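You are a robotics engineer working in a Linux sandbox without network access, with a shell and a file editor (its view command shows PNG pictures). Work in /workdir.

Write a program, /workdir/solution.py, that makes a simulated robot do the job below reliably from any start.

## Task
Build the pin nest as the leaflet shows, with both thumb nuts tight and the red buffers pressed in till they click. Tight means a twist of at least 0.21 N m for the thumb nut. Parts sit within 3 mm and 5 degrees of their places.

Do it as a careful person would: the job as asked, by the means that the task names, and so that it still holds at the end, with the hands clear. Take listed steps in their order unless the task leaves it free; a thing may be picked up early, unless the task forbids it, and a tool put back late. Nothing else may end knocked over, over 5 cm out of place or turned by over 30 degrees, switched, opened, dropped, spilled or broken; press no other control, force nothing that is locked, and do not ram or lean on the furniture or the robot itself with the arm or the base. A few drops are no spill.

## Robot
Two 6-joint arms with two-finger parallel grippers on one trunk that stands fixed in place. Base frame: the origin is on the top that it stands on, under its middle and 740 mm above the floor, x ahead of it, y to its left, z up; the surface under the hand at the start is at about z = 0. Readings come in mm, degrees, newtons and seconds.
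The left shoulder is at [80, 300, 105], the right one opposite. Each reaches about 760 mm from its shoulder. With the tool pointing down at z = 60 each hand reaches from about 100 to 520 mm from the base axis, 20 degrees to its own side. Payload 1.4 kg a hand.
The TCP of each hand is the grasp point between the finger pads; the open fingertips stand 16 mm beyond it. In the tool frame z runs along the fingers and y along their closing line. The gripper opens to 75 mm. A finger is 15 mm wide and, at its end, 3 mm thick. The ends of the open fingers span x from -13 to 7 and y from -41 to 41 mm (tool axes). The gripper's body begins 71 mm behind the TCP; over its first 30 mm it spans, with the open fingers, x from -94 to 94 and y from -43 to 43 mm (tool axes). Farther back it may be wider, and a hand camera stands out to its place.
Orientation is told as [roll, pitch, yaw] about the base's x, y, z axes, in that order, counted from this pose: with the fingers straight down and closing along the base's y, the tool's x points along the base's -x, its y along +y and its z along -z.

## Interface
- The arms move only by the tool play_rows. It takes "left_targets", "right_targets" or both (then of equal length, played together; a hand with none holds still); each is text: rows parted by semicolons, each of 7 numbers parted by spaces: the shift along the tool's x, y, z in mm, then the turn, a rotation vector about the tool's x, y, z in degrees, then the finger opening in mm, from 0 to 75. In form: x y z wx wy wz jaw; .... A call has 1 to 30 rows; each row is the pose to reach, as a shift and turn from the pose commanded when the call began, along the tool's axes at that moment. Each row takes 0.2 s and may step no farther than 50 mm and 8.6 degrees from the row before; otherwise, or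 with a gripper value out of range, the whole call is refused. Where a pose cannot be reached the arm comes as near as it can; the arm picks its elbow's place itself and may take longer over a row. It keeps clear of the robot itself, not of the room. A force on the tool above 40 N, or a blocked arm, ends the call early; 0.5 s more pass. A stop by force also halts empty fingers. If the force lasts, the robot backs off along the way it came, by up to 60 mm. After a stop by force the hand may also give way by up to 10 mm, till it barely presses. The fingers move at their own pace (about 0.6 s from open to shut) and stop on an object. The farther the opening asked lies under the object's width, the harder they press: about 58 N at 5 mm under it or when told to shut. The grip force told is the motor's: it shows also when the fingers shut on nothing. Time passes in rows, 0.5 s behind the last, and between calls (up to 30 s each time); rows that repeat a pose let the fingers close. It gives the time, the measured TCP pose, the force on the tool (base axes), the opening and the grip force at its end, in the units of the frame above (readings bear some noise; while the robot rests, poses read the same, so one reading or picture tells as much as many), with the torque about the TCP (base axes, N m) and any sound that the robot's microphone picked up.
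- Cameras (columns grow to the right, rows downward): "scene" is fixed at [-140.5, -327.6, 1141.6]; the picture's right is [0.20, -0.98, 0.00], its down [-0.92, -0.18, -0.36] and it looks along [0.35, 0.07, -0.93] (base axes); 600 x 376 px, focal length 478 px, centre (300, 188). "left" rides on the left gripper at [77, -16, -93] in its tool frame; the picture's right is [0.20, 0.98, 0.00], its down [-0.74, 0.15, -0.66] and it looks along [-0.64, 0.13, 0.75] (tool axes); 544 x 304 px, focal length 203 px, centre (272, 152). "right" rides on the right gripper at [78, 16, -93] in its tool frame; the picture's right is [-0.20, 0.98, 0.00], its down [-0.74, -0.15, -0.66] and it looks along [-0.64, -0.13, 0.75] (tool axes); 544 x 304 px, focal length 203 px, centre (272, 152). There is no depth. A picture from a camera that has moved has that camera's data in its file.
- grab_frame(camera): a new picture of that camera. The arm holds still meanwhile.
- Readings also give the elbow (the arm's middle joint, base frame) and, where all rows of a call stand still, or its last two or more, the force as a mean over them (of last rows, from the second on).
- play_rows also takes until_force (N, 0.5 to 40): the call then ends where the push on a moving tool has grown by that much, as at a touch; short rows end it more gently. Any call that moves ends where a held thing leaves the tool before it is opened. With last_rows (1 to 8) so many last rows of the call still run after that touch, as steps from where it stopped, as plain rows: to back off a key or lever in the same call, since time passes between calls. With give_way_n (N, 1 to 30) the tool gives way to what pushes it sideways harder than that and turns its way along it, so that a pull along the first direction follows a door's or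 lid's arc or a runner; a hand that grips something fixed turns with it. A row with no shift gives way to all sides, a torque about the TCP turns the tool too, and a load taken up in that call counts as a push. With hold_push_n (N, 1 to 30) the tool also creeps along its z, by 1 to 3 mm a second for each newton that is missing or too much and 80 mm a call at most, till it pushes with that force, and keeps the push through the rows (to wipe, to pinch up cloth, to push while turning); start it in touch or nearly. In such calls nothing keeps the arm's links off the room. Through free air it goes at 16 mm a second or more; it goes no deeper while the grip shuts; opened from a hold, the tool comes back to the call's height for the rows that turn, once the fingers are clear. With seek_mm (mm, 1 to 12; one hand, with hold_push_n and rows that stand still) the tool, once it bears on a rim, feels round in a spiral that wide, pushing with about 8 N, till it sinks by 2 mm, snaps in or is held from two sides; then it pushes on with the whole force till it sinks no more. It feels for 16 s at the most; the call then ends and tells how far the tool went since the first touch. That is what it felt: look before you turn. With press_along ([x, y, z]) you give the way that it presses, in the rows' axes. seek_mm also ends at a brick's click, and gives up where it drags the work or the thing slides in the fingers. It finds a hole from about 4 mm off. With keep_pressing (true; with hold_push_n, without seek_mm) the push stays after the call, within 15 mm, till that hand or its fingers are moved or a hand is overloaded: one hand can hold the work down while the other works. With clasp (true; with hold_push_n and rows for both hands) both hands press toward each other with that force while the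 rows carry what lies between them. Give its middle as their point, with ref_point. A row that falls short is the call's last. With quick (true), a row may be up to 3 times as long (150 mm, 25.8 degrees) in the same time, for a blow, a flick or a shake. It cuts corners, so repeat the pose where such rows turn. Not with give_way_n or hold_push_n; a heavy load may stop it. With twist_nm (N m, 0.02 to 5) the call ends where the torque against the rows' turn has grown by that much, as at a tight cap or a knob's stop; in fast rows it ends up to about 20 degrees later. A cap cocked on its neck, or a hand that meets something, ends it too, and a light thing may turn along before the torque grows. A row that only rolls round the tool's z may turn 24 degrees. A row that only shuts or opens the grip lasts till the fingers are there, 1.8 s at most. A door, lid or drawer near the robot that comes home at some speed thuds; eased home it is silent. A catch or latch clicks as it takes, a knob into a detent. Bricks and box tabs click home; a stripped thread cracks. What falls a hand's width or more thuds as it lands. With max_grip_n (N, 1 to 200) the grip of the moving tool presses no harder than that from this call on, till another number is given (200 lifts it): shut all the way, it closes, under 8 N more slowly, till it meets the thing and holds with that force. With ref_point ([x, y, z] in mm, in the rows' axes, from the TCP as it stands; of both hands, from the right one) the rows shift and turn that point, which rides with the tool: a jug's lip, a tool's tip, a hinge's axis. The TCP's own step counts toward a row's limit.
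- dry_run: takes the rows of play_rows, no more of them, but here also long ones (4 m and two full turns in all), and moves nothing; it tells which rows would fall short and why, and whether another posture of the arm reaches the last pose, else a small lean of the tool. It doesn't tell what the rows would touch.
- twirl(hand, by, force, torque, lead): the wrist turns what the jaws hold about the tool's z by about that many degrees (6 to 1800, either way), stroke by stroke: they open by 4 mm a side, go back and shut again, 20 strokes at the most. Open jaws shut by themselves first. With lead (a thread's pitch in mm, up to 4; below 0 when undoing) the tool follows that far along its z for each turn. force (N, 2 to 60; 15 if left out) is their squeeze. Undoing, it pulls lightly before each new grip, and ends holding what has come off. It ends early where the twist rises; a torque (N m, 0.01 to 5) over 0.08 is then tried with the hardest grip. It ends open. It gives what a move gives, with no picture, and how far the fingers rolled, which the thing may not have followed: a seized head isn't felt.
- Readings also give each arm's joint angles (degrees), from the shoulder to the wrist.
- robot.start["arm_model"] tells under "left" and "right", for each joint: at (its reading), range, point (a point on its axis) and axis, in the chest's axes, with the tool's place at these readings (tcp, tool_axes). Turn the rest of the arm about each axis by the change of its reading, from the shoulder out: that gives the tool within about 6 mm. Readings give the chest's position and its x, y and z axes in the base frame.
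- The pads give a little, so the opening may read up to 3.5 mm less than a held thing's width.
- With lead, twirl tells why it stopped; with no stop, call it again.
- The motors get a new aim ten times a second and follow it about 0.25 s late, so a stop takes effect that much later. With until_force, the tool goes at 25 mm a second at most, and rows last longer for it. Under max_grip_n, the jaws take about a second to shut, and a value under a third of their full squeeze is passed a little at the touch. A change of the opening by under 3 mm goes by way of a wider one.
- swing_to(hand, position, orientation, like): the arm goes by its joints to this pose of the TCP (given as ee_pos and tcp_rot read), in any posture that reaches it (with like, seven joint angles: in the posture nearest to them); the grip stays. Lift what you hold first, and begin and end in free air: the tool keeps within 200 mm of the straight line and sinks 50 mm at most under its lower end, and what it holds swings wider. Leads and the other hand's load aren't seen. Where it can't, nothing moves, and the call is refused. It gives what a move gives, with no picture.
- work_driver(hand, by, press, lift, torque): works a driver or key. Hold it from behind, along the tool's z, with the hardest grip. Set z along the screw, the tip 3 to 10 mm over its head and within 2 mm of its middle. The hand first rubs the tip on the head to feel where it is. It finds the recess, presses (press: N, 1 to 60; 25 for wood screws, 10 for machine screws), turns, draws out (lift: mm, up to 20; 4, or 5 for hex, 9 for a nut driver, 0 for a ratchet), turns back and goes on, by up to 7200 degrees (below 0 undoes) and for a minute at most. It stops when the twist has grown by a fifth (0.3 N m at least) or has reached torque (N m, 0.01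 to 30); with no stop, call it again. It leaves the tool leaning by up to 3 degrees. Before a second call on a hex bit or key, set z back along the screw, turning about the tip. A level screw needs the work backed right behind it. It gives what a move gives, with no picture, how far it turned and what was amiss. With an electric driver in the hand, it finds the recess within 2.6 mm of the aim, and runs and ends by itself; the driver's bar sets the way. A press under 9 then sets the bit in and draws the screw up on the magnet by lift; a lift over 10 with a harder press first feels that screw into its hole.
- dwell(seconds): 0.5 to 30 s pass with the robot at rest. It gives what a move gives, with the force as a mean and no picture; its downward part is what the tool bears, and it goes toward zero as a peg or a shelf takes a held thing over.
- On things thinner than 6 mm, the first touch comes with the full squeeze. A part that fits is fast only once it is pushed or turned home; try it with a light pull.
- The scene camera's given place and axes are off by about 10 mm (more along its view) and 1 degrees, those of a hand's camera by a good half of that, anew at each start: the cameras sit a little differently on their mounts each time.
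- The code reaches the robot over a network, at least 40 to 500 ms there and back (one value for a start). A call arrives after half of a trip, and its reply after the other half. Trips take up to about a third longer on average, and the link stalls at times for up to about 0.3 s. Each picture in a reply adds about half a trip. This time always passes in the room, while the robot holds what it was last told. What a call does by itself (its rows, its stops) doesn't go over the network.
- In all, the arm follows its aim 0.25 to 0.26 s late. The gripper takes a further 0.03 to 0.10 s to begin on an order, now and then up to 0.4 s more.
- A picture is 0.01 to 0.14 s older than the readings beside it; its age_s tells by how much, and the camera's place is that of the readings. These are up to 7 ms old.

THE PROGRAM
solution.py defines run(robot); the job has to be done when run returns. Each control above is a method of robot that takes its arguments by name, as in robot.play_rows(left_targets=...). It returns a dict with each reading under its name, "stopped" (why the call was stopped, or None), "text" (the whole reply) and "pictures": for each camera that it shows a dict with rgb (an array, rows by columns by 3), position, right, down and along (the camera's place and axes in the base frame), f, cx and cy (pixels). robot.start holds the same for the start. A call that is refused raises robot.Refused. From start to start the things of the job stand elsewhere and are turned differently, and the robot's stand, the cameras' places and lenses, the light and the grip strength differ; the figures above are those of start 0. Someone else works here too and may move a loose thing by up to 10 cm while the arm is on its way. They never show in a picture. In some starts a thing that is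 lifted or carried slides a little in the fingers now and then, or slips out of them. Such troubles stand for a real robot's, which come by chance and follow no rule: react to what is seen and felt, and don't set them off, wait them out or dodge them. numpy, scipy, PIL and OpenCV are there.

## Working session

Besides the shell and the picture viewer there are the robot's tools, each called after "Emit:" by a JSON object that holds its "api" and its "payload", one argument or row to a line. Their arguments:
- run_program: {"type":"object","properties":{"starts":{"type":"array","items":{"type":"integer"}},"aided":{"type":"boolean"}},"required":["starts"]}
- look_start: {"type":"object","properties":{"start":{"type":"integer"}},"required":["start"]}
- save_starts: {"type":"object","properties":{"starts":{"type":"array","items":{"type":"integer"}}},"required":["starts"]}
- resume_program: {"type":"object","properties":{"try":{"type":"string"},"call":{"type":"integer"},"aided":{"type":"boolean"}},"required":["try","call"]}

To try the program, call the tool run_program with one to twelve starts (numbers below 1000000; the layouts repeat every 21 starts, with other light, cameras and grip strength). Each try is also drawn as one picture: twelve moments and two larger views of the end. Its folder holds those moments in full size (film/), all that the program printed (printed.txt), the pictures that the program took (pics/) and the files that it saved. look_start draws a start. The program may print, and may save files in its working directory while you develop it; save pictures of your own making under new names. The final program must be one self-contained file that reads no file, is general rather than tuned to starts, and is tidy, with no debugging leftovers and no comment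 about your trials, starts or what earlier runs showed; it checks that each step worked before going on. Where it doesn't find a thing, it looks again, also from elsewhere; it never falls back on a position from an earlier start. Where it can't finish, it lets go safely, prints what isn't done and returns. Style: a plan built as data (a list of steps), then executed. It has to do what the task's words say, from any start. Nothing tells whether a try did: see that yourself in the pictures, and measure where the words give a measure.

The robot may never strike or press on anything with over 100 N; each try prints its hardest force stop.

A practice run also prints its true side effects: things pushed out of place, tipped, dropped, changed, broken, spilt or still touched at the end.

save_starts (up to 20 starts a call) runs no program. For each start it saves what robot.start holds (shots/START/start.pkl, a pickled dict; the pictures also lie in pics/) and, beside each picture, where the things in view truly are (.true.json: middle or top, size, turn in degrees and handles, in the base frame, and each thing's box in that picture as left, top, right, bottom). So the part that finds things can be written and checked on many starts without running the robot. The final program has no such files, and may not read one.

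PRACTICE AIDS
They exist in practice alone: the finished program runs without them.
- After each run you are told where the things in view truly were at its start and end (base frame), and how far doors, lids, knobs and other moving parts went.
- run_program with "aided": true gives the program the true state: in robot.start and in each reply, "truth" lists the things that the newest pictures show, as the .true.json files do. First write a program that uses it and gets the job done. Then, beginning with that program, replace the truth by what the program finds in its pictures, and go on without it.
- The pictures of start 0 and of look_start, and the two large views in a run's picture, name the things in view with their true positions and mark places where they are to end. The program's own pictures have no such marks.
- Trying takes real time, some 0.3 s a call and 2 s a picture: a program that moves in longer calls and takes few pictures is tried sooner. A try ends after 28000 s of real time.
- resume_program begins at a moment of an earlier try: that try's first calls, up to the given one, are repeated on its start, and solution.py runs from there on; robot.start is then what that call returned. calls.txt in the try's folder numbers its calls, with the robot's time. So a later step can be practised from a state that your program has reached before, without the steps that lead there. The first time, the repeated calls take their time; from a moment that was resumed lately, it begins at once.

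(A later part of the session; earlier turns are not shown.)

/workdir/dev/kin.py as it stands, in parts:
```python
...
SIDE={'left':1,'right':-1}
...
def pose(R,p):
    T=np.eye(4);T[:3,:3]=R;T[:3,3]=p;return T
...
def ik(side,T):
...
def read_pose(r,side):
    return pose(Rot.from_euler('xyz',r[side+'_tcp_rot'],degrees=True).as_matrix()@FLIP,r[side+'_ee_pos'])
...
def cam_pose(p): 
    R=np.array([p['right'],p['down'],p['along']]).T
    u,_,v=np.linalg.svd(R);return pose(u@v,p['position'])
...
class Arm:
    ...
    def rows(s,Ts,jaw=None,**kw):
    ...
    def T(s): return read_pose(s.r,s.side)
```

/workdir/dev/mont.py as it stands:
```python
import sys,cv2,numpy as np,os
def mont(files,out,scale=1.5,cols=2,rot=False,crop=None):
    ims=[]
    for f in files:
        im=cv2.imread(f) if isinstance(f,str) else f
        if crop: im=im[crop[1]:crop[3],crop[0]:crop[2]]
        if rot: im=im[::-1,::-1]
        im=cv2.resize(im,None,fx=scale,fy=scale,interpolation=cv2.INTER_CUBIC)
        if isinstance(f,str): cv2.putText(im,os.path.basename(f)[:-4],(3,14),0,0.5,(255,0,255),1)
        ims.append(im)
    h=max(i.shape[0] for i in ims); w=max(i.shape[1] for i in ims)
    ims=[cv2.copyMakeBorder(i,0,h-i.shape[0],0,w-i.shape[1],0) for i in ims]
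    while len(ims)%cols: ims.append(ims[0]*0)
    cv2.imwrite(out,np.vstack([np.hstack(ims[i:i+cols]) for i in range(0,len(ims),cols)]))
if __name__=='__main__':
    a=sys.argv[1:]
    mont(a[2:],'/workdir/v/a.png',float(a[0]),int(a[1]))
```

Emit:
{"api": "run_program", "payload": {
  "starts": [16,5],
  "aided": true
}}

```text
start 16: the program ran to its end; ended at 210 s after 192 calls; force stops 0; side effects: none; picture: runs/005_start16/film.png
truly, at the start (base frame, mm): brass datum pin middle [102.0, 24.0, 35.0], turned 104.0 degrees; steel nest pin middle [441.0, 91.0, 35.0], turned -100.0 degrees; steel nest pin middle [126.0, 210.0, 35.0], turned -50.0 degrees; steel nest pin middle [166.0, 20.0, 35.0], turned -60.0 degrees; steel nest pin middle [426.0, 255.0, 35.0], turned 145.0 degrees; steel nest pin middle [300.0, 329.0, 35.0], turned -12.0 degrees; steel nest pin middle [440.0, 191.0, 16.0], turned 80.0 degrees; keeper plate middle [399.0, -312.0, 20.0], turned -85.0 degrees; spacer sleeve middle [133.0, -120.0, 6.0], turned 61.0 degrees; thumb nut middle [446.0, -95.0, 8.0], turned -89.0 degrees; push-in buffer middle [276.0, -200.0, 15.0], turned 177.0 degrees; thumb nut middle [439.0, -150.0, 8.0], turned 90.0 degrees; push-in buffer middle [142.0, -425.0, 15.0], turned 15.0 degrees; plate rest middle [399.0, -312.0, 8.0], turned -85.0 degrees; red light module middle [350.0, 415.0, 15.0], turned -90.0 degrees; pin holder middle [300.0, 210.0, 9.0], turned -90.0 degrees
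truly, at the end (base frame, mm): brass datum pin middle [102.0, 24.0, 35.0], turned 104.0 degrees; steel nest pin middle [441.0, 91.0, 35.0], turned -100.0 degrees; steel nest pin middle [126.0, 210.0, 35.0], turned -50.0 degrees; steel nest pin middle [166.0, 20.0, 35.0], turned -60.0 degrees; steel nest pin middle [426.0, 255.0, 35.0], turned 145.0 degrees; steel nest pin middle [300.0, 329.0, 35.0], turned -12.0 degrees; steel nest pin middle [440.0, 191.0, 16.0], turned 80.0 degrees; keeper plate middle [399.0, -312.0, 20.0], turned -85.0 degrees; spacer sleeve middle [133.0, -120.0, 6.0], turned 61.0 degrees; thumb nut middle [446.0, -95.0, 8.0], turned -89.0 degrees; push-in buffer middle [276.0, -200.0, 15.0], turned 177.0 degrees; thumb nut middle [439.0, -150.0, 8.0], turned 90.0 degrees; push-in buffer middle [142.0, -425.0, 15.0], turned 15.0 degrees; plate rest middle [399.0, -312.0, 8.0], turned -85.0 degrees; red light module middle [350.0, 415.0, 15.0], turned -90.0 degrees; pin holder middle [300.0, 210.0, 9.0], turned -90.0 degrees
base y 0
real 252.87447237968445

start 5: the program ran to its end; ended at 235 s after 192 calls; force stops 0; side effects: none; picture: runs/005_start5/film.png
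truly, at the start (base frame, mm): brass datum pin middle [295.0, 349.0, 35.0], turned 60.0 degrees; steel nest pin middle [271.0, 97.0, 35.0], turned 6.0 degrees; steel nest pin middle [376.0, 134.0, 35.0], turned 162.0 degrees; steel nest pin middle [396.0, 5.0, 35.0], turned -62.0 degrees; steel nest pin middle [92.0, 177.0, 35.0], turned -139.0 degrees; steel nest pin middle [380.0, -140.0, 35.0], turned -80.0 degrees; steel nest pin middle [126.0, -33.0, 35.0], turned -6.0 degrees; keeper plate middle [347.0, -304.0, 20.0], turned -87.0 degrees; spacer sleeve middle [141.0, 72.0, 6.0], turned 20.0 degrees; spacer sleeve middle [190.0, -191.0, 6.0], turned 25.0 degrees; thumb nut middle [185.0, -253.0, 8.0], turned -165.0 degrees; push-in buffer middle [157.0, -142.0, 15.0], turned -164.0 degrees; thumb nut middle [133.0, -193.0, 8.0], turned 149.0 degrees; push-in buffer middle [92.0, -83.0, 15.0], turned 138.0 degrees; plate rest middle [347.0, -304.0, 8.0], turned -87.0 degrees; red light module middle [300.0, 415.0, 15.0], turned -90.0 degrees
truly, at the end (base frame, mm): brass datum pin middle [295.0, 349.0, 35.0], turned 60.0 degrees; steel nest pin middle [271.0, 97.0, 35.0], turned 6.0 degrees; steel nest pin middle [376.0, 134.0, 35.0], turned 162.0 degrees; steel nest pin middle [396.0, 5.0, 35.0], turned -62.0 degrees; steel nest pin middle [92.0, 177.0, 35.0], turned -139.0 degrees; steel nest pin middle [380.0, -140.0, 35.0], turned -80.0 degrees; steel nest pin middle [126.0, -33.0, 35.0], turned -6.0 degrees; keeper plate middle [347.0, -304.0, 20.0], turned -87.0 degrees; spacer sleeve middle [141.0, 72.0, 6.0], turned 20.0 degrees; spacer sleeve middle [190.0, -191.0, 6.0], turned 25.0 degrees; thumb nut middle [185.0, -253.0, 8.0], turned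 -165.0 degrees; push-in buffer middle [157.0, -142.0, 15.0], turned -164.0 degrees; thumb nut middle [133.0, -193.0, 8.0], turned 149.0 degrees; push-in buffer middle [92.0, -83.0, 15.0], turned 138.0 degrees; plate rest middle [347.0, -304.0, 8.0], turned -87.0 degrees; red light module middle [300.0, 415.0, 15.0], turned -90.0 degrees
base y 0
real 288.3716080188751
```

```bash
cd /workdir; ls runs
```

```text
003_start7
004_start7
005_start16
005_start5
```

```bash
cd /workdir; ls runs/005_start16/pics/*.png | wc -l; python3 dev/mont.py 1 3 $(ls runs/005_start16/pics/*.png | sed -n '4~4p' | head -15)
```

```text
67
```

View /workdir/v/a.png

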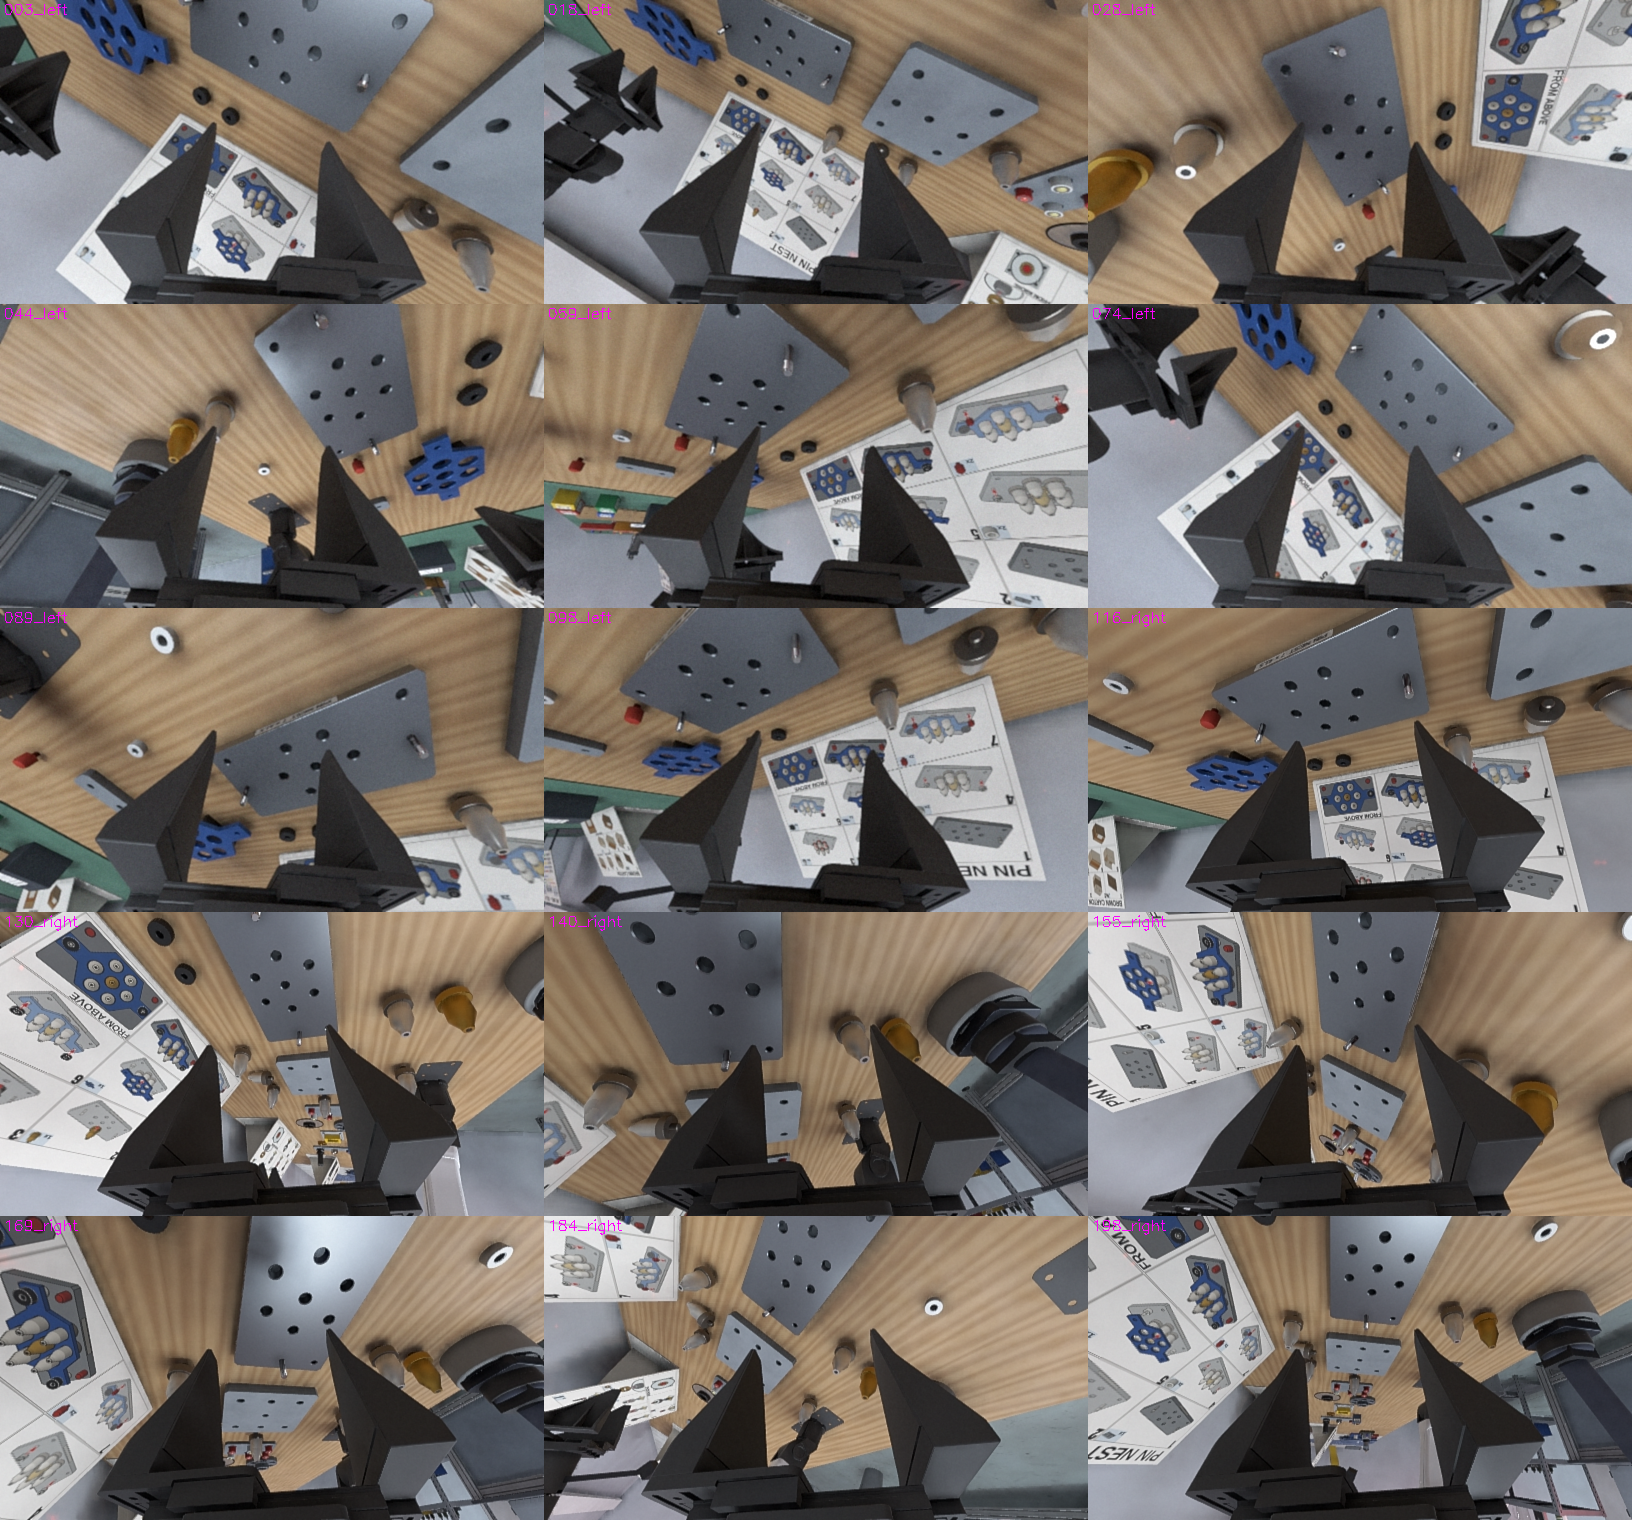

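```bash
cd /workdir; cat > dev/v0.py <<'EOF'
from kin import *
import pickle,cv2
from scipy.ndimage import map_coordinates
np.set_printoptions(precision=2,suppress=True,linewidth=170)
def load(run):
    st,log=pickle.load(open(f'/workdir/runs/{run}/log.pkl','rb'));return st,log,[e for e in log if e['kind']=='pic']
def proj(p,C,X):
    x=(np.asarray(X,float)-C[:3,3])@C[:3,:3];return x[...,:2]/np.maximum(x[...,2:],1)*p['f']+[p['cx']-.5,p['cy']-.5]
def bump(T,x): return T@pose(Rot.from_rotvec(x[3:6],degrees=True).as_matrix(),x[:3])
def ortho(p,C,x0,x1,y0,y1,z,res):
    X,Y=np.meshgrid(np.arange(x1,x0,-res),np.arange(y1,y0,-res),indexing='ij')
    uv=proj(p,C,np.stack([X,Y,X*0+z],-1)).astype(np.float32)
    return cv2.remap(p['rgb'],uv[...,0],uv[...,1],cv2.INTER_CUBIC)[...,::-1]
EOF
cat > dev/t2.py <<'EOF'
from v0 import *
from mont import mont
st,log,pics=load('005_start16')
ims=[]
for e in pics[2::4][:12]:
    p=e['pic'];ims.append(ortho(p,cam_pose(p),210,410,-150,150,15,0.6))
mont(ims,'/workdir/v/a.png',1,3)
# joint tracking
for h in SIDE:
  prev=None;rows=[]
  for e in log:
    if e['kind']=='rows' and e['side']==h:
        qc=ik(h,e['cmd']);q=ik(h,read_pose(e['r'],h))
        if prev is not None: rows.append(np.r_[qc-prev[0],q-prev[1],q-qc])
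        prev=(qc,q)
  print(np.array(rows)[:24])
EOF
cd dev; python3 t2.py
```

```text
[[  33.88    8.46   11.04  -11.11  -18.71   40.71   33.34    7.12    9.32  -10.86  -17.26   38.21   -0.09   -0.74   -0.72    1.04    1.07   -1.71]
 [   2.97  -21.03    8.06   24.65   16.18   -4.6     2.77  -19.95    7.92   22.24   13.99   -2.32   -0.29    0.33   -0.86   -1.37   -1.12    0.56]
 [  25.41   22.01  -28.09   -7.15   15.43 -113.85   25.41   20.96  -26.65   -4.82   15.5  -112.71   -0.29   -0.71    0.58    0.95   -1.05    1.71]
 [ -18.56  -39.72   38.97   -5.39  -14.81  122.86  -17.8   -38.62   37.73   -5.36  -12.78  119.4     0.48    0.38   -0.66    0.98    0.98   -1.76]
 [  -0.08   -0.79    0.45   -0.05   -0.37    0.41   -0.09   -0.61    0.39   -0.24   -0.25    1.79    0.46    0.56   -0.71    0.79    1.1    -0.38]
 [   0.35   -1.03    0.7    -1.3    -0.72   -0.36    0.05   -1.08    0.5    -0.88   -0.82   -0.17    0.16    0.51   -0.91    1.21    1.01   -0.18]
 [   0.36   -0.52    0.7     0.12   -0.2     0.58    0.08   -0.73    1.1    -0.39   -0.38    0.18   -0.11    0.3    -0.51    0.71    0.83   -0.58]
 [   0.25    0.25   -0.29   -0.36    0.92    0.52    0.12   -0.      0.13   -0.35    0.11    0.35   -0.24    0.05   -0.09    0.72    0.02   -0.74]
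 [  -0.4     0.14   -1.06    0.26    1.47   -1.31   -0.24   -0.     -0.07   -0.04    0.57   -0.11   -0.07   -0.09    0.89    0.42   -0.87    0.45]
 [   0.28    1.34   -1.97   -0.28   -0.79   -0.2     0.3     1.     -1.68    0.06    0.14    0.03   -0.05   -0.43    1.18    0.76    0.06    0.67]
 [  16.38   26.86  -20.13    7.23   21.56  -72.64   16.17   26.85  -20.4     5.65   20.44  -71.46   -0.26   -0.43    0.91   -0.82   -1.05    1.85]
 [ -21.21    2.98    0.5    -1.24  -18.94    7.92  -20.82    2.63   -0.93    0.26  -16.4     5.15    0.12   -0.78   -0.52    0.68    1.48   -0.92]
 [  15.07  -12.38   13.84   -3.98   14.32   54.37   14.88  -10.94   13.66   -3.8    11.83   53.11   -0.07    0.66   -0.7     0.86   -1.01   -2.17]
 [  12.16   22.19   -9.17   -6.43    7.69  -92.68   11.95   20.88   -7.69   -6.35    7.68  -88.53   -0.27   -0.65    0.78    0.94   -1.03    1.97]
 [  -0.57   -0.1    -0.12    0.44    0.19   -0.63   -0.19   -0.02   -0.05   -0.17    0.29   -1.96    0.11   -0.57    0.85    0.33   -0.92    0.64]
 [  -0.47    0.55    0.24   -0.8    -0.39    0.71   -0.1     0.48   -0.1    -0.14    0.12    0.13    0.48   -0.64    0.51    0.98   -0.41    0.06]
 [  -0.48    1.44   -0.76    0.51   -1.34    0.31   -0.55    1.15   -0.21   -0.19   -0.14    0.05    0.4    -0.93    1.06    0.28    0.78   -0.2 ]
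 [   0.5    -0.23    0.68    0.24    0.97   -0.3     0.03   -0.01   -0.05   -0.12   -0.04   -0.1    -0.07   -0.71    0.33   -0.08   -0.23    0.  ]
 [  -0.32   -0.36   -0.74    0.88   -0.78    0.77   -0.14    0.01   -0.1     0.19   -0.12    0.22    0.11   -0.34    0.97   -0.78    0.43   -0.55]
 [  -0.86   -0.14   -0.11   -0.01   -0.56   -1.31   -0.78    0.04   -0.3     0.31   -0.35   -0.18    0.19   -0.15    0.79   -0.47    0.65    0.58]
 [ -19.2   -25.76    4.22   16.45  -24.51   98.5   -18.9   -24.94    2.75   16.02  -24.07   96.18    0.5     0.67   -0.68   -0.89    1.09   -1.74]
 [ -21.52    2.28    2.28   -5.42  -25.73    0.57  -21.65    1.02    2.23   -3.7   -24.48    2.65    0.37   -0.59   -0.74    0.84    2.34    0.34]
 [  33.     15.91   -9.34    4.55   22.48 -123.29   32.52   15.63   -7.52    2.98   19.61 -122.25   -0.12   -0.88    1.09   -0.74   -0.53    1.38]
 [ -13.25   -5.18   14.47  -20.78    2.24  141.79  -12.79   -2.99   12.3   -19.04    2.32  138.45    0.34    1.32   -1.09    1.     -0.45   -1.97]]
[[ 59.71  11.93   1.96   7.65  18.71  75.38  59.6   10.37   1.93   5.71  17.62  72.45   0.16  -0.86  -0.86  -0.71  -1.44  -2.13]
 [-22.75 -19.06  25.72 -18.06 -42.83 -55.9  -22.66 -17.23  25.85 -16.37 -39.53 -51.85   0.24   0.97  -0.73   0.98   1.86   1.91]
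 [  5.7    7.43  -9.81   7.2   17.34 -42.96   5.03   5.47  -8.01   5.45  14.69 -43.67  -0.43  -0.98   1.06  -0.77  -0.8    1.21]
 [  1.87 -13.79   1.77   4.58   4.45 -14.1    1.83 -12.67   0.01   4.46   4.51 -13.7   -0.46   0.14  -0.69  -0.89  -0.73   1.61]
 [ -0.49  -0.88  -0.16  -0.85  -0.27   0.32  -0.04  -0.08   0.08   0.2    0.31  -0.98  -0.01   0.95  -0.45   0.15  -0.15   0.32]
 [  0.75   0.39  -0.16   0.65   0.87   0.56   0.49  -0.02   0.1   -0.09   0.53   0.03  -0.27   0.54  -0.18  -0.59  -0.49  -0.21]
 [ -0.61   0.2   -1.28  -0.15  -1.13  -0.85  -0.32   0.03  -0.08   0.04  -0.18  -0.1    0.01   0.37   1.02  -0.4    0.46   0.54]
 [ -0.54  -0.89  -0.01  -0.65  -0.33   0.19  -0.12  -0.57  -0.08   0.02  -0.02  -0.     0.43   0.69   0.96   0.27   0.77   0.34]
 [  0.12   0.65   1.41  -0.43   1.18   0.39   0.01   0.01   0.07  -0.06   0.17   0.08   0.31   0.04  -0.38   0.63  -0.23   0.03]
 [ -0.09  -1.94  -0.17   1.4    0.27  -0.26  -0.19  -1.31  -0.08   0.14  -0.09  -0.14   0.2    0.67  -0.28  -0.63  -0.59   0.15]
 [  7.05   8.33   3.18  -2.27  19.42  81.89   6.61   7.09   2.63  -0.94  18.95  79.65  -0.23  -0.56  -0.83   0.7   -1.05  -2.08]
 [ 18.24  -5.75   3.81  -1.81  13.79 -73.69  18.22  -4.11   3.89  -1.77  14.   -70.4   -0.25   1.07  -0.76   0.73  -0.84   1.21]
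 [-25.46  12.07  -5.11 -13.79 -44.31  52.22 -25.14  10.19  -3.43 -13.47 -42.14  49.47   0.08  -0.8    0.92   1.05   1.33  -1.54]
 [ 14.41   9.93 -13.4   26.36   0.52 -72.69  14.03   9.59 -13.01  24.2   -1.04 -69.38  -0.31  -1.15   1.31  -1.11  -0.22   1.77]
 [ -0.01   0.85  -0.5    0.52  -0.39  -1.09   0.08   0.89  -0.53   0.8   -0.07  -2.06  -0.21  -1.11   1.27  -0.82   0.1    0.8 ]
 [  0.12  -1.95   0.26   1.08   0.5   -0.89   0.15  -0.02  -0.31   1.04   0.14  -1.02  -0.19   0.82   0.71  -0.87  -0.26   0.68]
 [ -0.05  -0.15   0.16   0.71  -0.49  -0.21   0.08  -0.05   0.03   0.77  -0.07  -0.21  -0.06   0.93   0.58  -0.81   0.16   0.67]
 [ -0.33   0.37  -0.11  -0.87   0.24  -0.36  -0.35  -0.03   0.06   0.15  -0.04  -0.48  -0.08   0.53   0.75   0.21  -0.12   0.55]
 [ -0.19   0.71  -0.87   0.35   0.22   0.32   0.     0.13  -0.41   0.08   0.05  -0.07   0.11  -0.05   1.2   -0.06  -0.29   0.16]
 [  0.11  -0.3    0.52  -0.64   0.     0.74   0.16  -0.06   0.05  -0.31   0.11   0.11   0.16   0.19   0.74   0.27  -0.18  -0.46]
 [ -5.99  -4.47  -2.64   0.13  18.03  73.01  -6.04  -3.91  -2.18  -0.1   17.28  71.32   0.11   0.75   1.19   0.04  -0.93  -2.15]
 [  0.46  22.69 -22.61  -1.29  -1.65  22.15   0.15  20.81 -22.46  -1.32  -0.24  22.41  -0.2   -1.13   1.35   0.01   0.48  -1.89]
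 [ 21.88 -39.8   53.77 -28.25  22.6  -80.93  21.8  -37.91  51.89 -27.07  21.1  -77.19  -0.28   0.76  -0.53   1.18  -1.03   1.84]
 [-26.18   4.98 -25.26  25.19 -45.06  43.17 -25.61   3.49 -23.96  22.93 -42.49  39.84   0.28  -0.73   0.76  -1.09   1.54  -1.48]]
```

View /workdir/v/a.png

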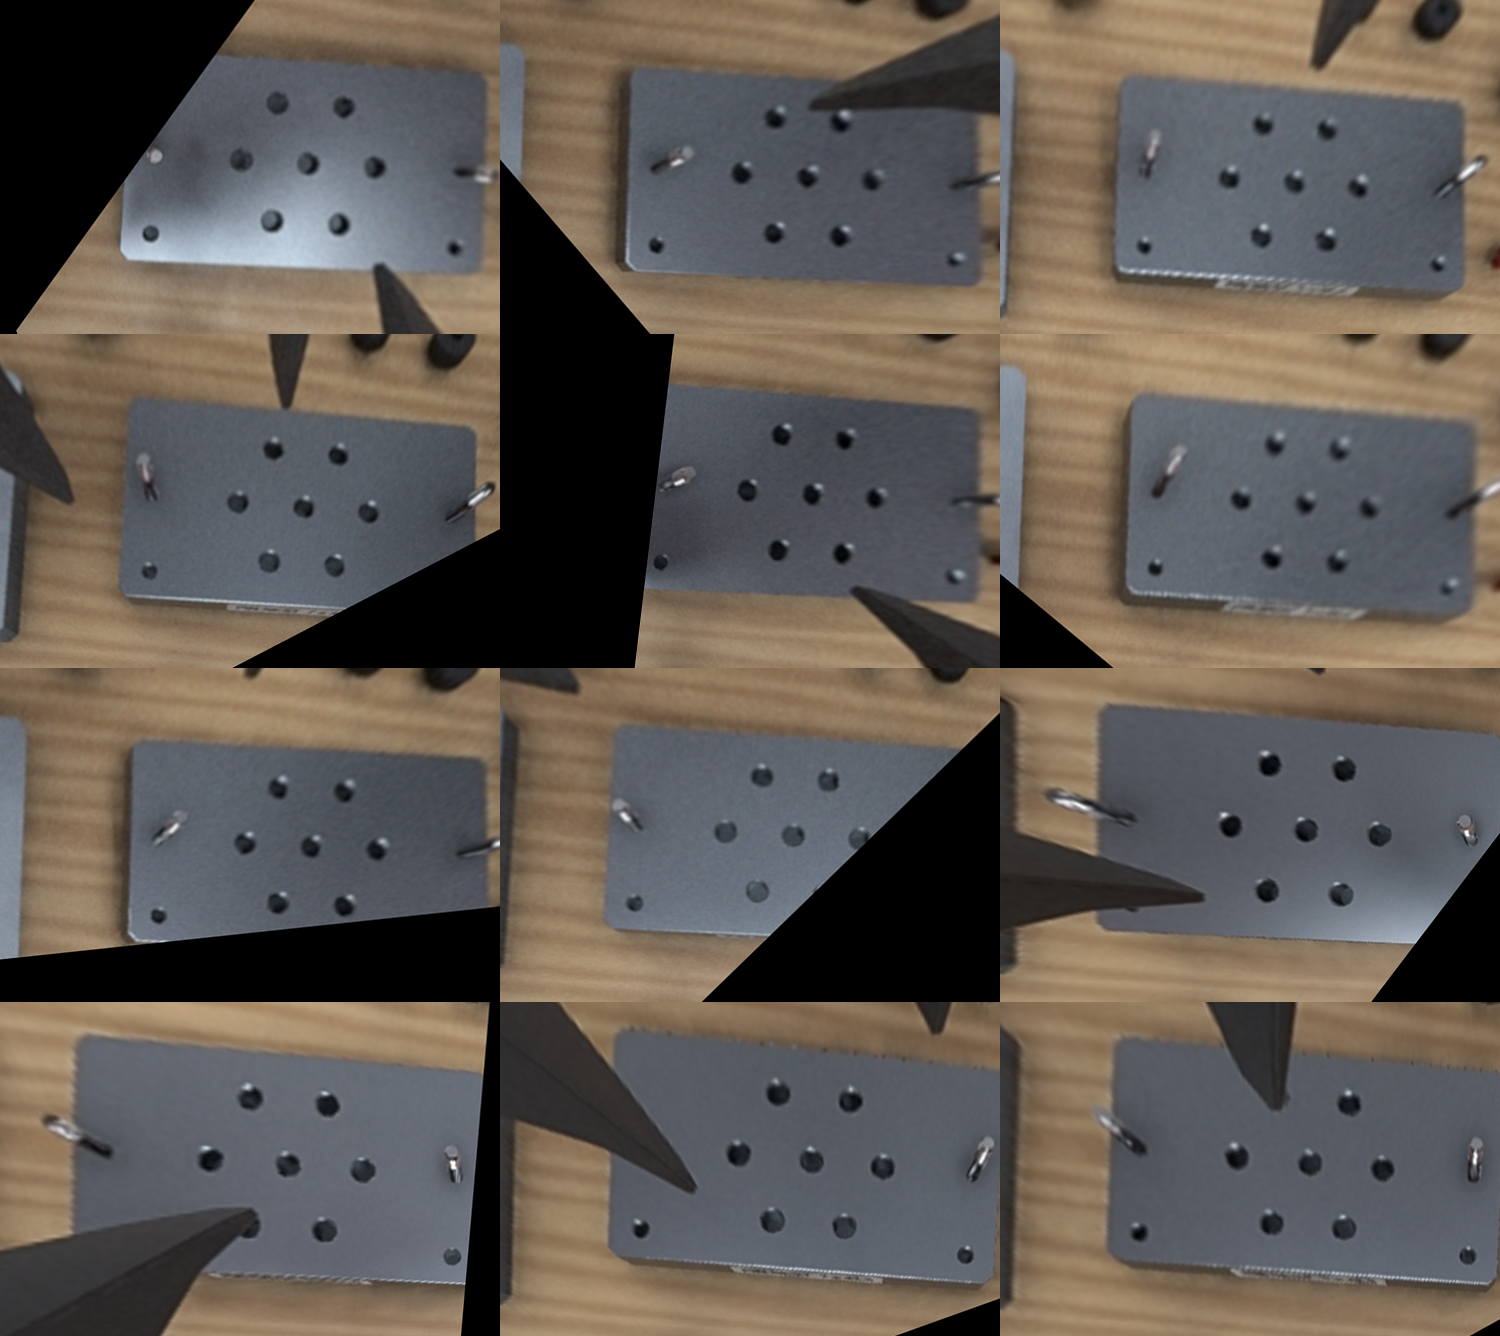

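```bash
cd /workdir; cat >> dev/v0.py <<'EOF'
from scipy.optimize import least_squares
def seg(a,b,step=4):
    a,b=np.array(a,float),np.array(b,float);n=max(int(np.linalg.norm(b-a)/step),1) if step>0 else -step
    t=(np.arange(n)+.5)/n;return a+(b-a)*t[:,None],np.tile((b-a)/np.linalg.norm(b-a),(n,1))
def circ(c,r,n=16):
    a=np.arange(n)*2*np.pi/n;return np.array(c)+r*np.stack([np.cos(a),np.sin(a),0*a],1),np.stack([-np.sin(a),np.cos(a),0*a],1)
def cat(L): return np.vstack([l[0] for l in L]),np.vstack([l[1] for l in L])
def rect(hx,hy,z,c,n):
    return [seg([hx,-hy+c,z],[hx,hy-c,z],-n[1]),seg([-hx,-hy+c,z],[-hx,hy-c,z],-n[1]),seg([-hx+c,hy,z],[hx-c,hy,z],-n[0]),seg([-hx+c,-hy,z],[hx-c,-hy,z],-n[0])]
def base_model(g):
    hx,hy,z,pitch,r,bx,by,br,ox=g
    L=rect(hx,hy,z,8,(25,45))
    L+=[circ([ox,0,z],r)]+[circ([ox+pitch*np.sin(a),pitch*np.cos(a),z],r) for a in np.arange(6)*np.pi/3]+[circ([bx,s*by,z],br) for s in(1,-1)]
    return cat(L)
def prep(p):
    if 'im' in p: return
    im=p['rgb'].astype(np.float32);p['im']=cv2.GaussianBlur(np.sqrt(im)*16,(0,0),0.7)
    p['gx']=cv2.Sobel(p['im'],cv2.CV_32F,1,0)/8;p['gy']=cv2.Sobel(p['im'],cv2.CV_32F,0,1)/8
    p.setdefault('ok',np.ones(im.shape[:2],bool))
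def samp(im,uv): return cv2.remap(im,uv[...,0].astype(np.float32),uv[...,1].astype(np.float32),cv2.INTER_LINEAR,borderMode=cv2.BORDER_REPLICATE)
def project2(p,C,X,D):
    uv=proj(p,C,X);t=proj(p,C,X+D*.1)-uv;t/=np.linalg.norm(t,axis=1,keepdims=True)+1e-12
    return uv,np.stack([t[:,1],-t[:,0]],1)
def inside(p,uv):
    h,w=p['ok'].shape;u=np.round(uv).astype(int)
    return (u[...,0]>1)&(u[...,0]<w-2)&(u[...,1]>1)&(u[...,1]<h-2)&p['ok'][u[...,1].clip(0,h-1),u[...,0].clip(0,w-1)]
def search(p,uv,n,rng):
    s=np.arange(-rng,rng+.01,.5);P=uv[:,None]+n[:,None]*s[None,:,None]
    g=np.linalg.norm(samp(p['gx'],P)*n[:,None,0:1]+samp(p['gy'],P)*n[:,None,1:2],axis=2)
    pk=np.zeros_like(g,bool);pk[:,1:-1]=(g[:,1:-1]>=g[:,2:])&(g[:,1:-1]>g[:,:-2])
    k=(np.where(pk,g,0)*np.exp(-.5*(s/(rng*.7))**2)).argmax(1).clip(1,len(s)-2);i=np.arange(len(k))
    a,b,c=g[i,k-1],g[i,k],g[i,k+1]
    d=s[k]+.25*((a-c)/np.minimum(a-2*b+c,-1e-6)).clip(-1,1)
    return d,np.where(pk[i,k],b,0)
def coarse(p,C,X,D,R=40):
    best=(-1,)
    h,w=p['ok'].shape
    E=[]
    for a in np.arange(8)*np.pi/8:
        e=np.linalg.norm(p['gx']*np.cos(a)+p['gy']*np.sin(a),axis=2)-.7*np.linalg.norm(-p['gx']*np.sin(a)+p['gy']*np.cos(a),axis=2)
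        E.append(cv2.dilate(np.clip(e-2,0,10)*p['ok'],np.ones((3,3))))
    E=np.pad(np.array(E),((0,0),(1,1),(1,1)))
    g=np.arange(-R,R+1,2.5);G=np.stack(np.meshgrid(g,g,[0]),-1).reshape(-1,3);c=X.mean(0)
    for dz in(-12,-4,4,12):
      for yaw in np.arange(-6,6.1,2):
        Y=(X-c)@rz(yaw).T+c+[0,0,dz];uv,n=project2(p,C,Y,D@rz(yaw).T)
        b=np.round(np.arctan2(n[:,1],n[:,0])/np.pi*8).astype(int)%8
        u=np.round(proj(p,C,Y[None]+G[:,None])).astype(int)+1
        sc=E[b[None],u[...,1].clip(0,h+1),u[...,0].clip(0,w+1)].mean(1);k=sc.argmax()
        if sc[k]>best[0]: best=(sc[k],pose(rz(yaw),c-rz(yaw)@c+G[k]+[0,0,dz]))
    return inv(best[1])@C,best[0]
def fitcam(p,C,X,D,ranges=(6,4,3,2,2)):
    for rng in ranges:
        uv,n=project2(p,C,X,D);d,g=search(p,uv,n,rng);w=inside(p,uv)*np.clip(g/12,0,1);tg=uv+n*d[:,None]
        f=lambda x:np.r_[w*((proj(p,bump(C,x),X)-tg)*n).sum(1),x/[30,30,30,10,10,10]]
        r=least_squares(f,np.zeros(6),loss='cauchy',f_scale=rng/4);C=bump(C,r.x)
    res=((proj(p,C,X)-tg)*n).sum(1)
    return C,(tg,n,w,res)
def draw(p,uvs,k=3,cols=((0,0,255),(0,255,0),(255,0,255),(255,255,0))):
    im=cv2.resize(p['rgb'][...,::-1],None,fx=k,fy=k,interpolation=cv2.INTER_CUBIC)
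    for j,uv in enumerate(uvs):
      for u in uv:
        if np.abs(u).max()<2000: cv2.circle(im,tuple(np.round((u+.5)*k-.5).astype(int).tolist()),1,cols[j%len(cols)],-1)
    return im
EOF
cat > dev/t3.py <<'EOF'
from v0 import *
from mont import mont
g=np.array([63,112,15,42,6.8,-47,97,5.,0])
out=[]
for run in ['005_start16','005_start5']:
  st,log,pics=load(run)
  for h in SIDE:
    S=np.array([e['pic']['rgb'].max(2) for e in pics if e['side']==h]);m=np.percentile(S,85,axis=0)<115
    m=cv2.dilate(m.astype(np.uint8),np.ones((7,7)))>0
    for e in pics:
        if e['side']==h: e['pic']['ok']=~m
  for e in pics:
    p=e['pic'];prep(p);X,D=base_model(g);X=X+[310,0,0]
    C,sc=coarse(p,cam_pose(p),X,D);C,m=fitcam(p,C,X,D)
    e['C']=C;e['run']=run;e['inl']=((np.abs(m[3])<.7)&(m[2]>.3)).sum()/inside(p,m[0]).sum()
    for k in('im','gx','gy'): del p[k]
    out.append(e)
print(np.array([e['inl'] for e in out]))
pickle.dump(out,open('fit1.pkl','wb'))
mont([draw(e['pic'],[proj(e['pic'],e['C'],X)],2)[:400,150:950] for e in out[3::16]],'/workdir/v/a.png',1,2)
EOF
cd dev; time python3 t3.py
```

```text
[0.76 0.64 0.82 0.62 0.63 0.54 0.59 0.6  0.68 0.64 0.64 0.69 0.65 0.66 0.67 0.65 0.7  0.65 0.68 0.68 0.79 0.51 0.64 0.65 0.6  0.59 0.62 0.59 0.65 0.66 0.82 0.71 0.69
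 0.73 0.74 0.83 0.76 0.74 0.74 0.71 0.77 0.8  0.78 0.75 0.75 0.76 0.75 0.75 0.81 0.68 0.84 0.82 0.86 0.86 0.77 0.72 0.76 0.8  0.8  0.76 0.83 0.8  0.66 0.82 0.42 0.35
 0.4  0.31 0.33 0.31 0.34 0.42 0.38 0.37 0.44 0.42 0.35 0.29 0.33 0.34 0.63 0.34 0.36 0.18 0.37 0.37 0.32 0.36 0.34 0.23 0.25 0.41 0.33 0.36 0.3  0.54 0.35 0.31 0.48
 0.32 0.31 0.27 0.71 0.25 0.25 0.26 0.49 0.33 0.4  0.78 0.78 0.82 0.41 0.32 0.31 0.38 0.53 0.46 0.29 0.45 0.74 0.71 0.27 0.75 0.7  0.6  0.37 0.27]
real	1m15.898s
user	1m13.893s
sys	0m1.594s
```

View /workdir/v/a.png

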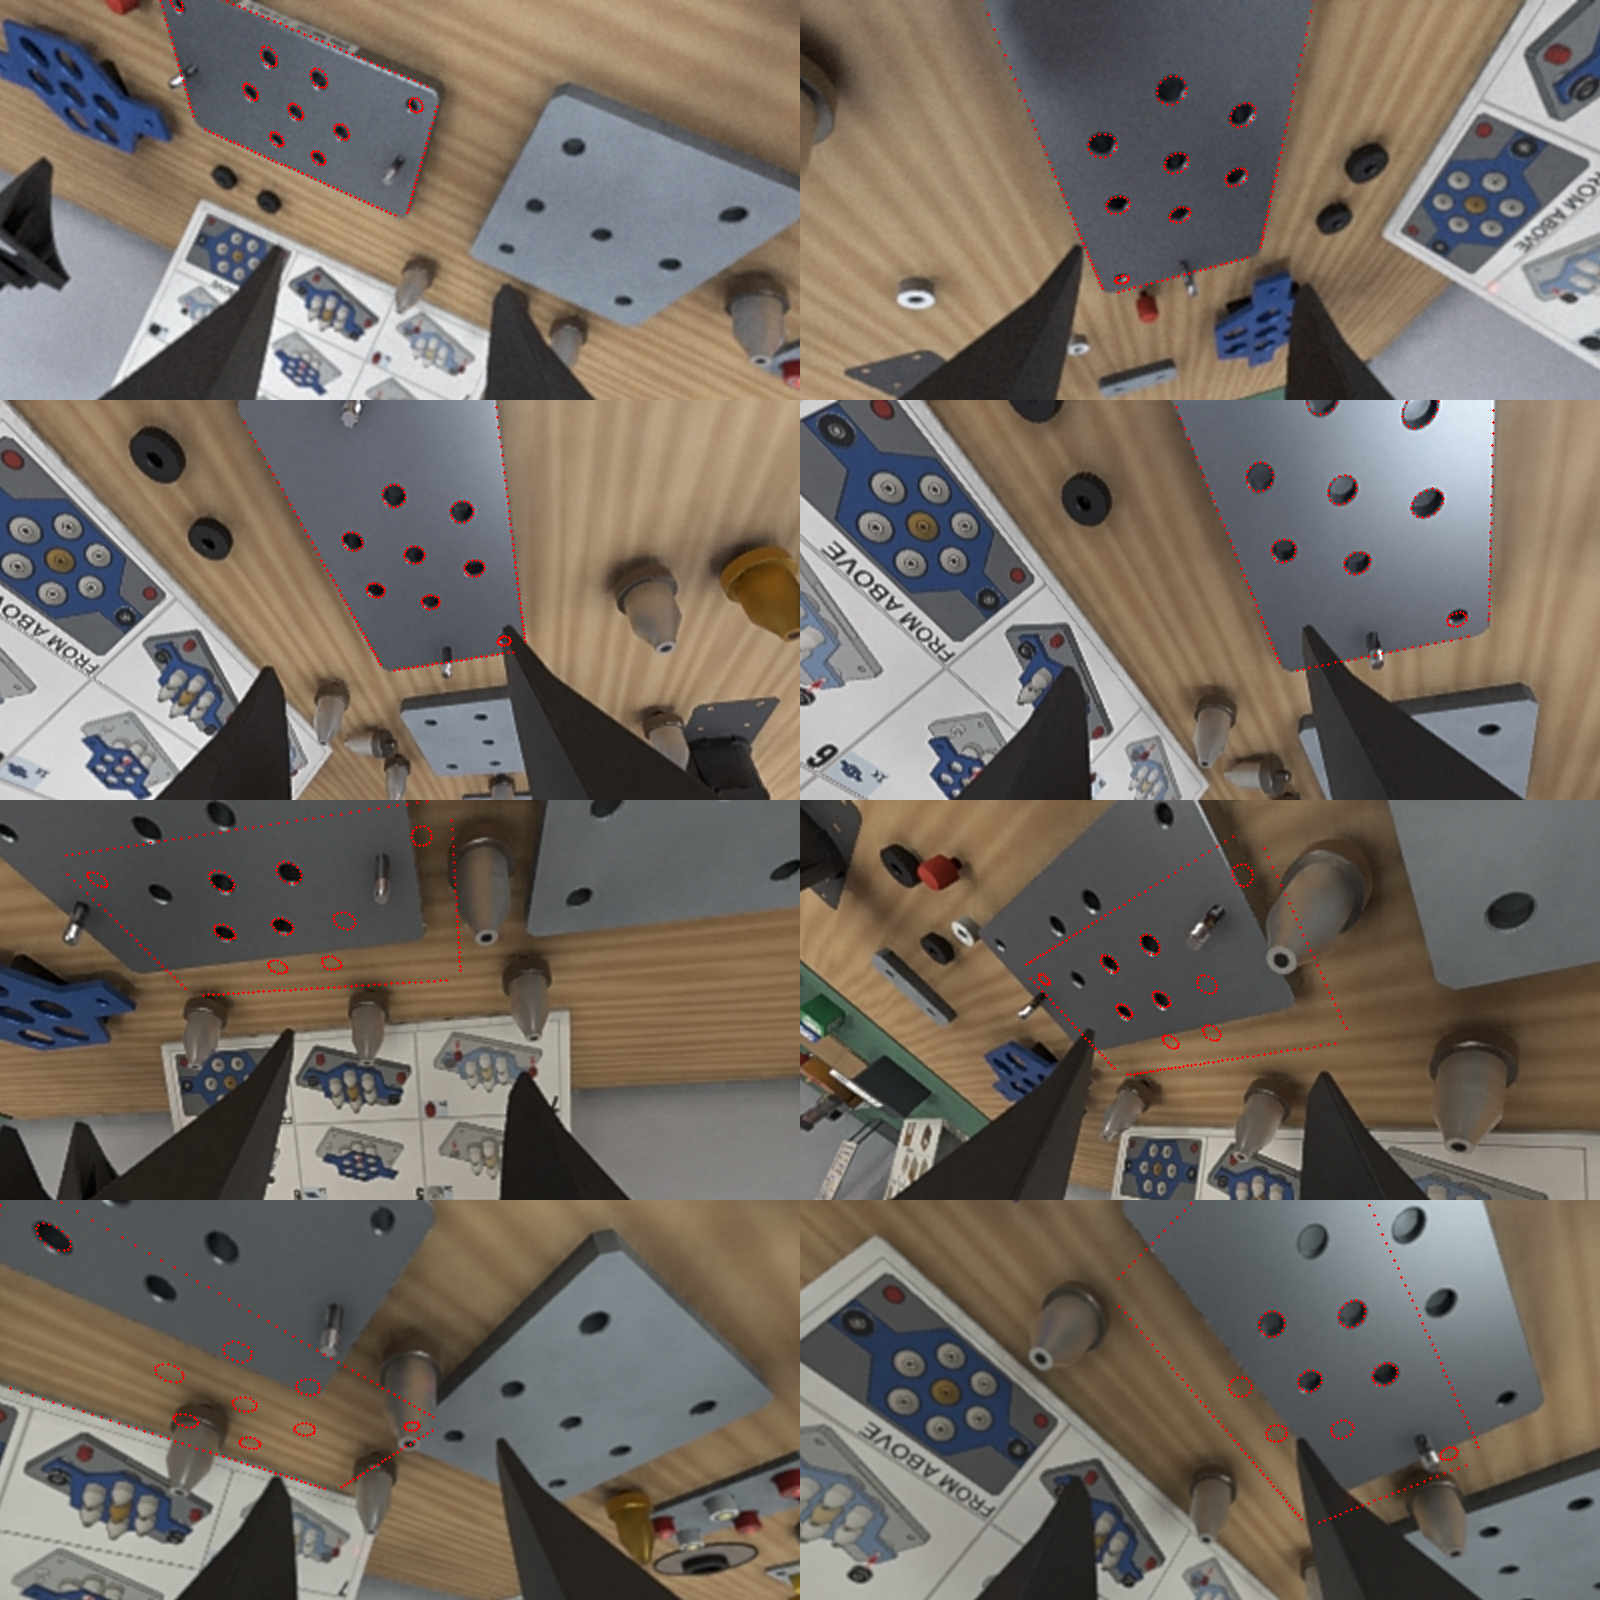

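```bash
cd /workdir/dev; grep -h -o '"nest base", "centre": [^}]*"yaw": [-0-9.]*' ../shots/*/pics/*.true.json ../runs/*/pics/*.json | sort | uniq -c; grep -h -o '"pin holder", "centre": [^}]*"yaw": [-0-9.]*' ../shots/*/pics/*.true.json | sort | uniq -c
sed -i 's/X=X+\[310,0,0\]/X=X+[310 if "16" in run else 260,0,0];e["O"]=np.array([310 if "16" in run else 260,0,0])/' t3.py; python3 t3.py | tail -3
cat > t4.py <<'EOF'
from v0 import *
E=[e for e in pickle.load(open('fit1.pkl','rb')) if e['inl']>.5]
g=np.array([63,112,15,42,6.8,-47,97,5.,0])
for e in E: prep(e['pic'])
for it in range(4):
    H=np.zeros((9,9));b=np.zeros(9);allres=[]
    for e in E:
        p=e['pic'];X,D=base_model(g);X=X+e['O']
        e['C'],(tg,n,w,res)=fitcam(p,e['C'],X,D,(2,))
        f=lambda x:((proj(p,bump(e['C'],x[:6]),base_model(g+x[6:])[0]+e['O'])-tg)*n).sum(1)
        J=np.array([(f(np.eye(15)[i]*.01)-res)/.01 for i in range(15)]).T
        W=w**2/(1+(res/.5)**2);A=J.T@(J*W[:,None]);c=J.T@(W*res)
        K=A[6:,:6]@np.linalg.inv(A[:6,:6]);H+=A[6:,6:]-K@A[:6,6:];b+=c[6:]-K@c[:6]
        e['info']=A[:6,:6]/.5**2
        allres.append(np.where(w>.3,res,np.nan))
    H[1,1]+=1e9;H[2,2]+=1e9
    g=g-np.linalg.solve(H,b);print(g,np.nanmedian(np.abs(allres)))
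print(np.array([np.nanmedian(np.array(allres)[:,a:b]) for a,b in[(0,45),(45,90),(90,115),(115,140)]]))
for e in E:
    for k in('im','gx','gy'): del e['pic'][k]
pickle.dump(E,open('fit2.pkl','wb'))
EOF
python3 t4.py
```

```text
      3 "nest base", "centre": [310.0, -300.0, 24.0], "size": [224.0, 126.0, 47.0], "yaw": -90.0
      3 "nest base", "centre": [310.0, 100.0, 24.0], "size": [224.0, 126.0, 47.0], "yaw": -90.0
      3 "nest base", "centre": [310.0, 200.0, 24.0], "size": [224.0, 126.0, 47.0], "yaw": -90.0
      6 "pin holder", "centre": [300.0, 210.0, 9.0], "size": [164.0, 164.0, 18.0], "yaw": -90.0
      6 "pin holder", "centre": [300.0, 260.0, 9.0], "size": [164.0, 164.0, 18.0], "yaw": -90.0
      6 "pin holder", "centre": [300.0, 360.0, 9.0], "size": [164.0, 164.0, 18.0], "yaw": -90.0
      3 "pin holder", "centre": [302.0, 326.0, 9.0], "size": [164.0, 164.0, 18.0], "yaw": -82.0
 0.73 0.74 0.83 0.76 0.74 0.74 0.71 0.77 0.8  0.78 0.75 0.75 0.76 0.75 0.75 0.81 0.68 0.84 0.82 0.86 0.86 0.77 0.72 0.76 0.8  0.8  0.76 0.83 0.8  0.66 0.82 0.42 0.35
 0.4  0.31 0.33 0.45 0.53 0.6  0.38 0.37 0.47 0.44 0.55 0.37 0.33 0.35 0.63 0.34 0.56 0.67 0.69 0.37 0.35 0.36 0.25 0.27 0.44 0.44 0.46 0.52 0.4  0.54 0.84 0.78 0.77
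 0.65 0.26 0.83 0.71 0.7  0.71 0.72 0.65 0.56 0.8  0.78 0.78 0.82 0.8  0.73 0.8  0.84 0.68 0.62 0.71 0.6  0.71 0.72 0.74 0.75 0.7  0.6  0.79 0.64]
[ 62.99 112.    15.    41.73   6.45 -46.87  96.31   4.76   0.06] 0.3063333259413969
[ 63.   112.    15.    41.62   6.27 -46.8   95.52   4.5    0.  ] 0.27064645407830196
[ 63.02 112.    15.    41.56   6.16 -46.87  94.72   4.2   -0.06] 0.2653077054412624
[ 63.03 112.    15.    41.53   6.09 -46.97  94.35   4.08  -0.11] 0.2579071914971715
[ 0.01 -0.01 -0.06  0.1 ]
```

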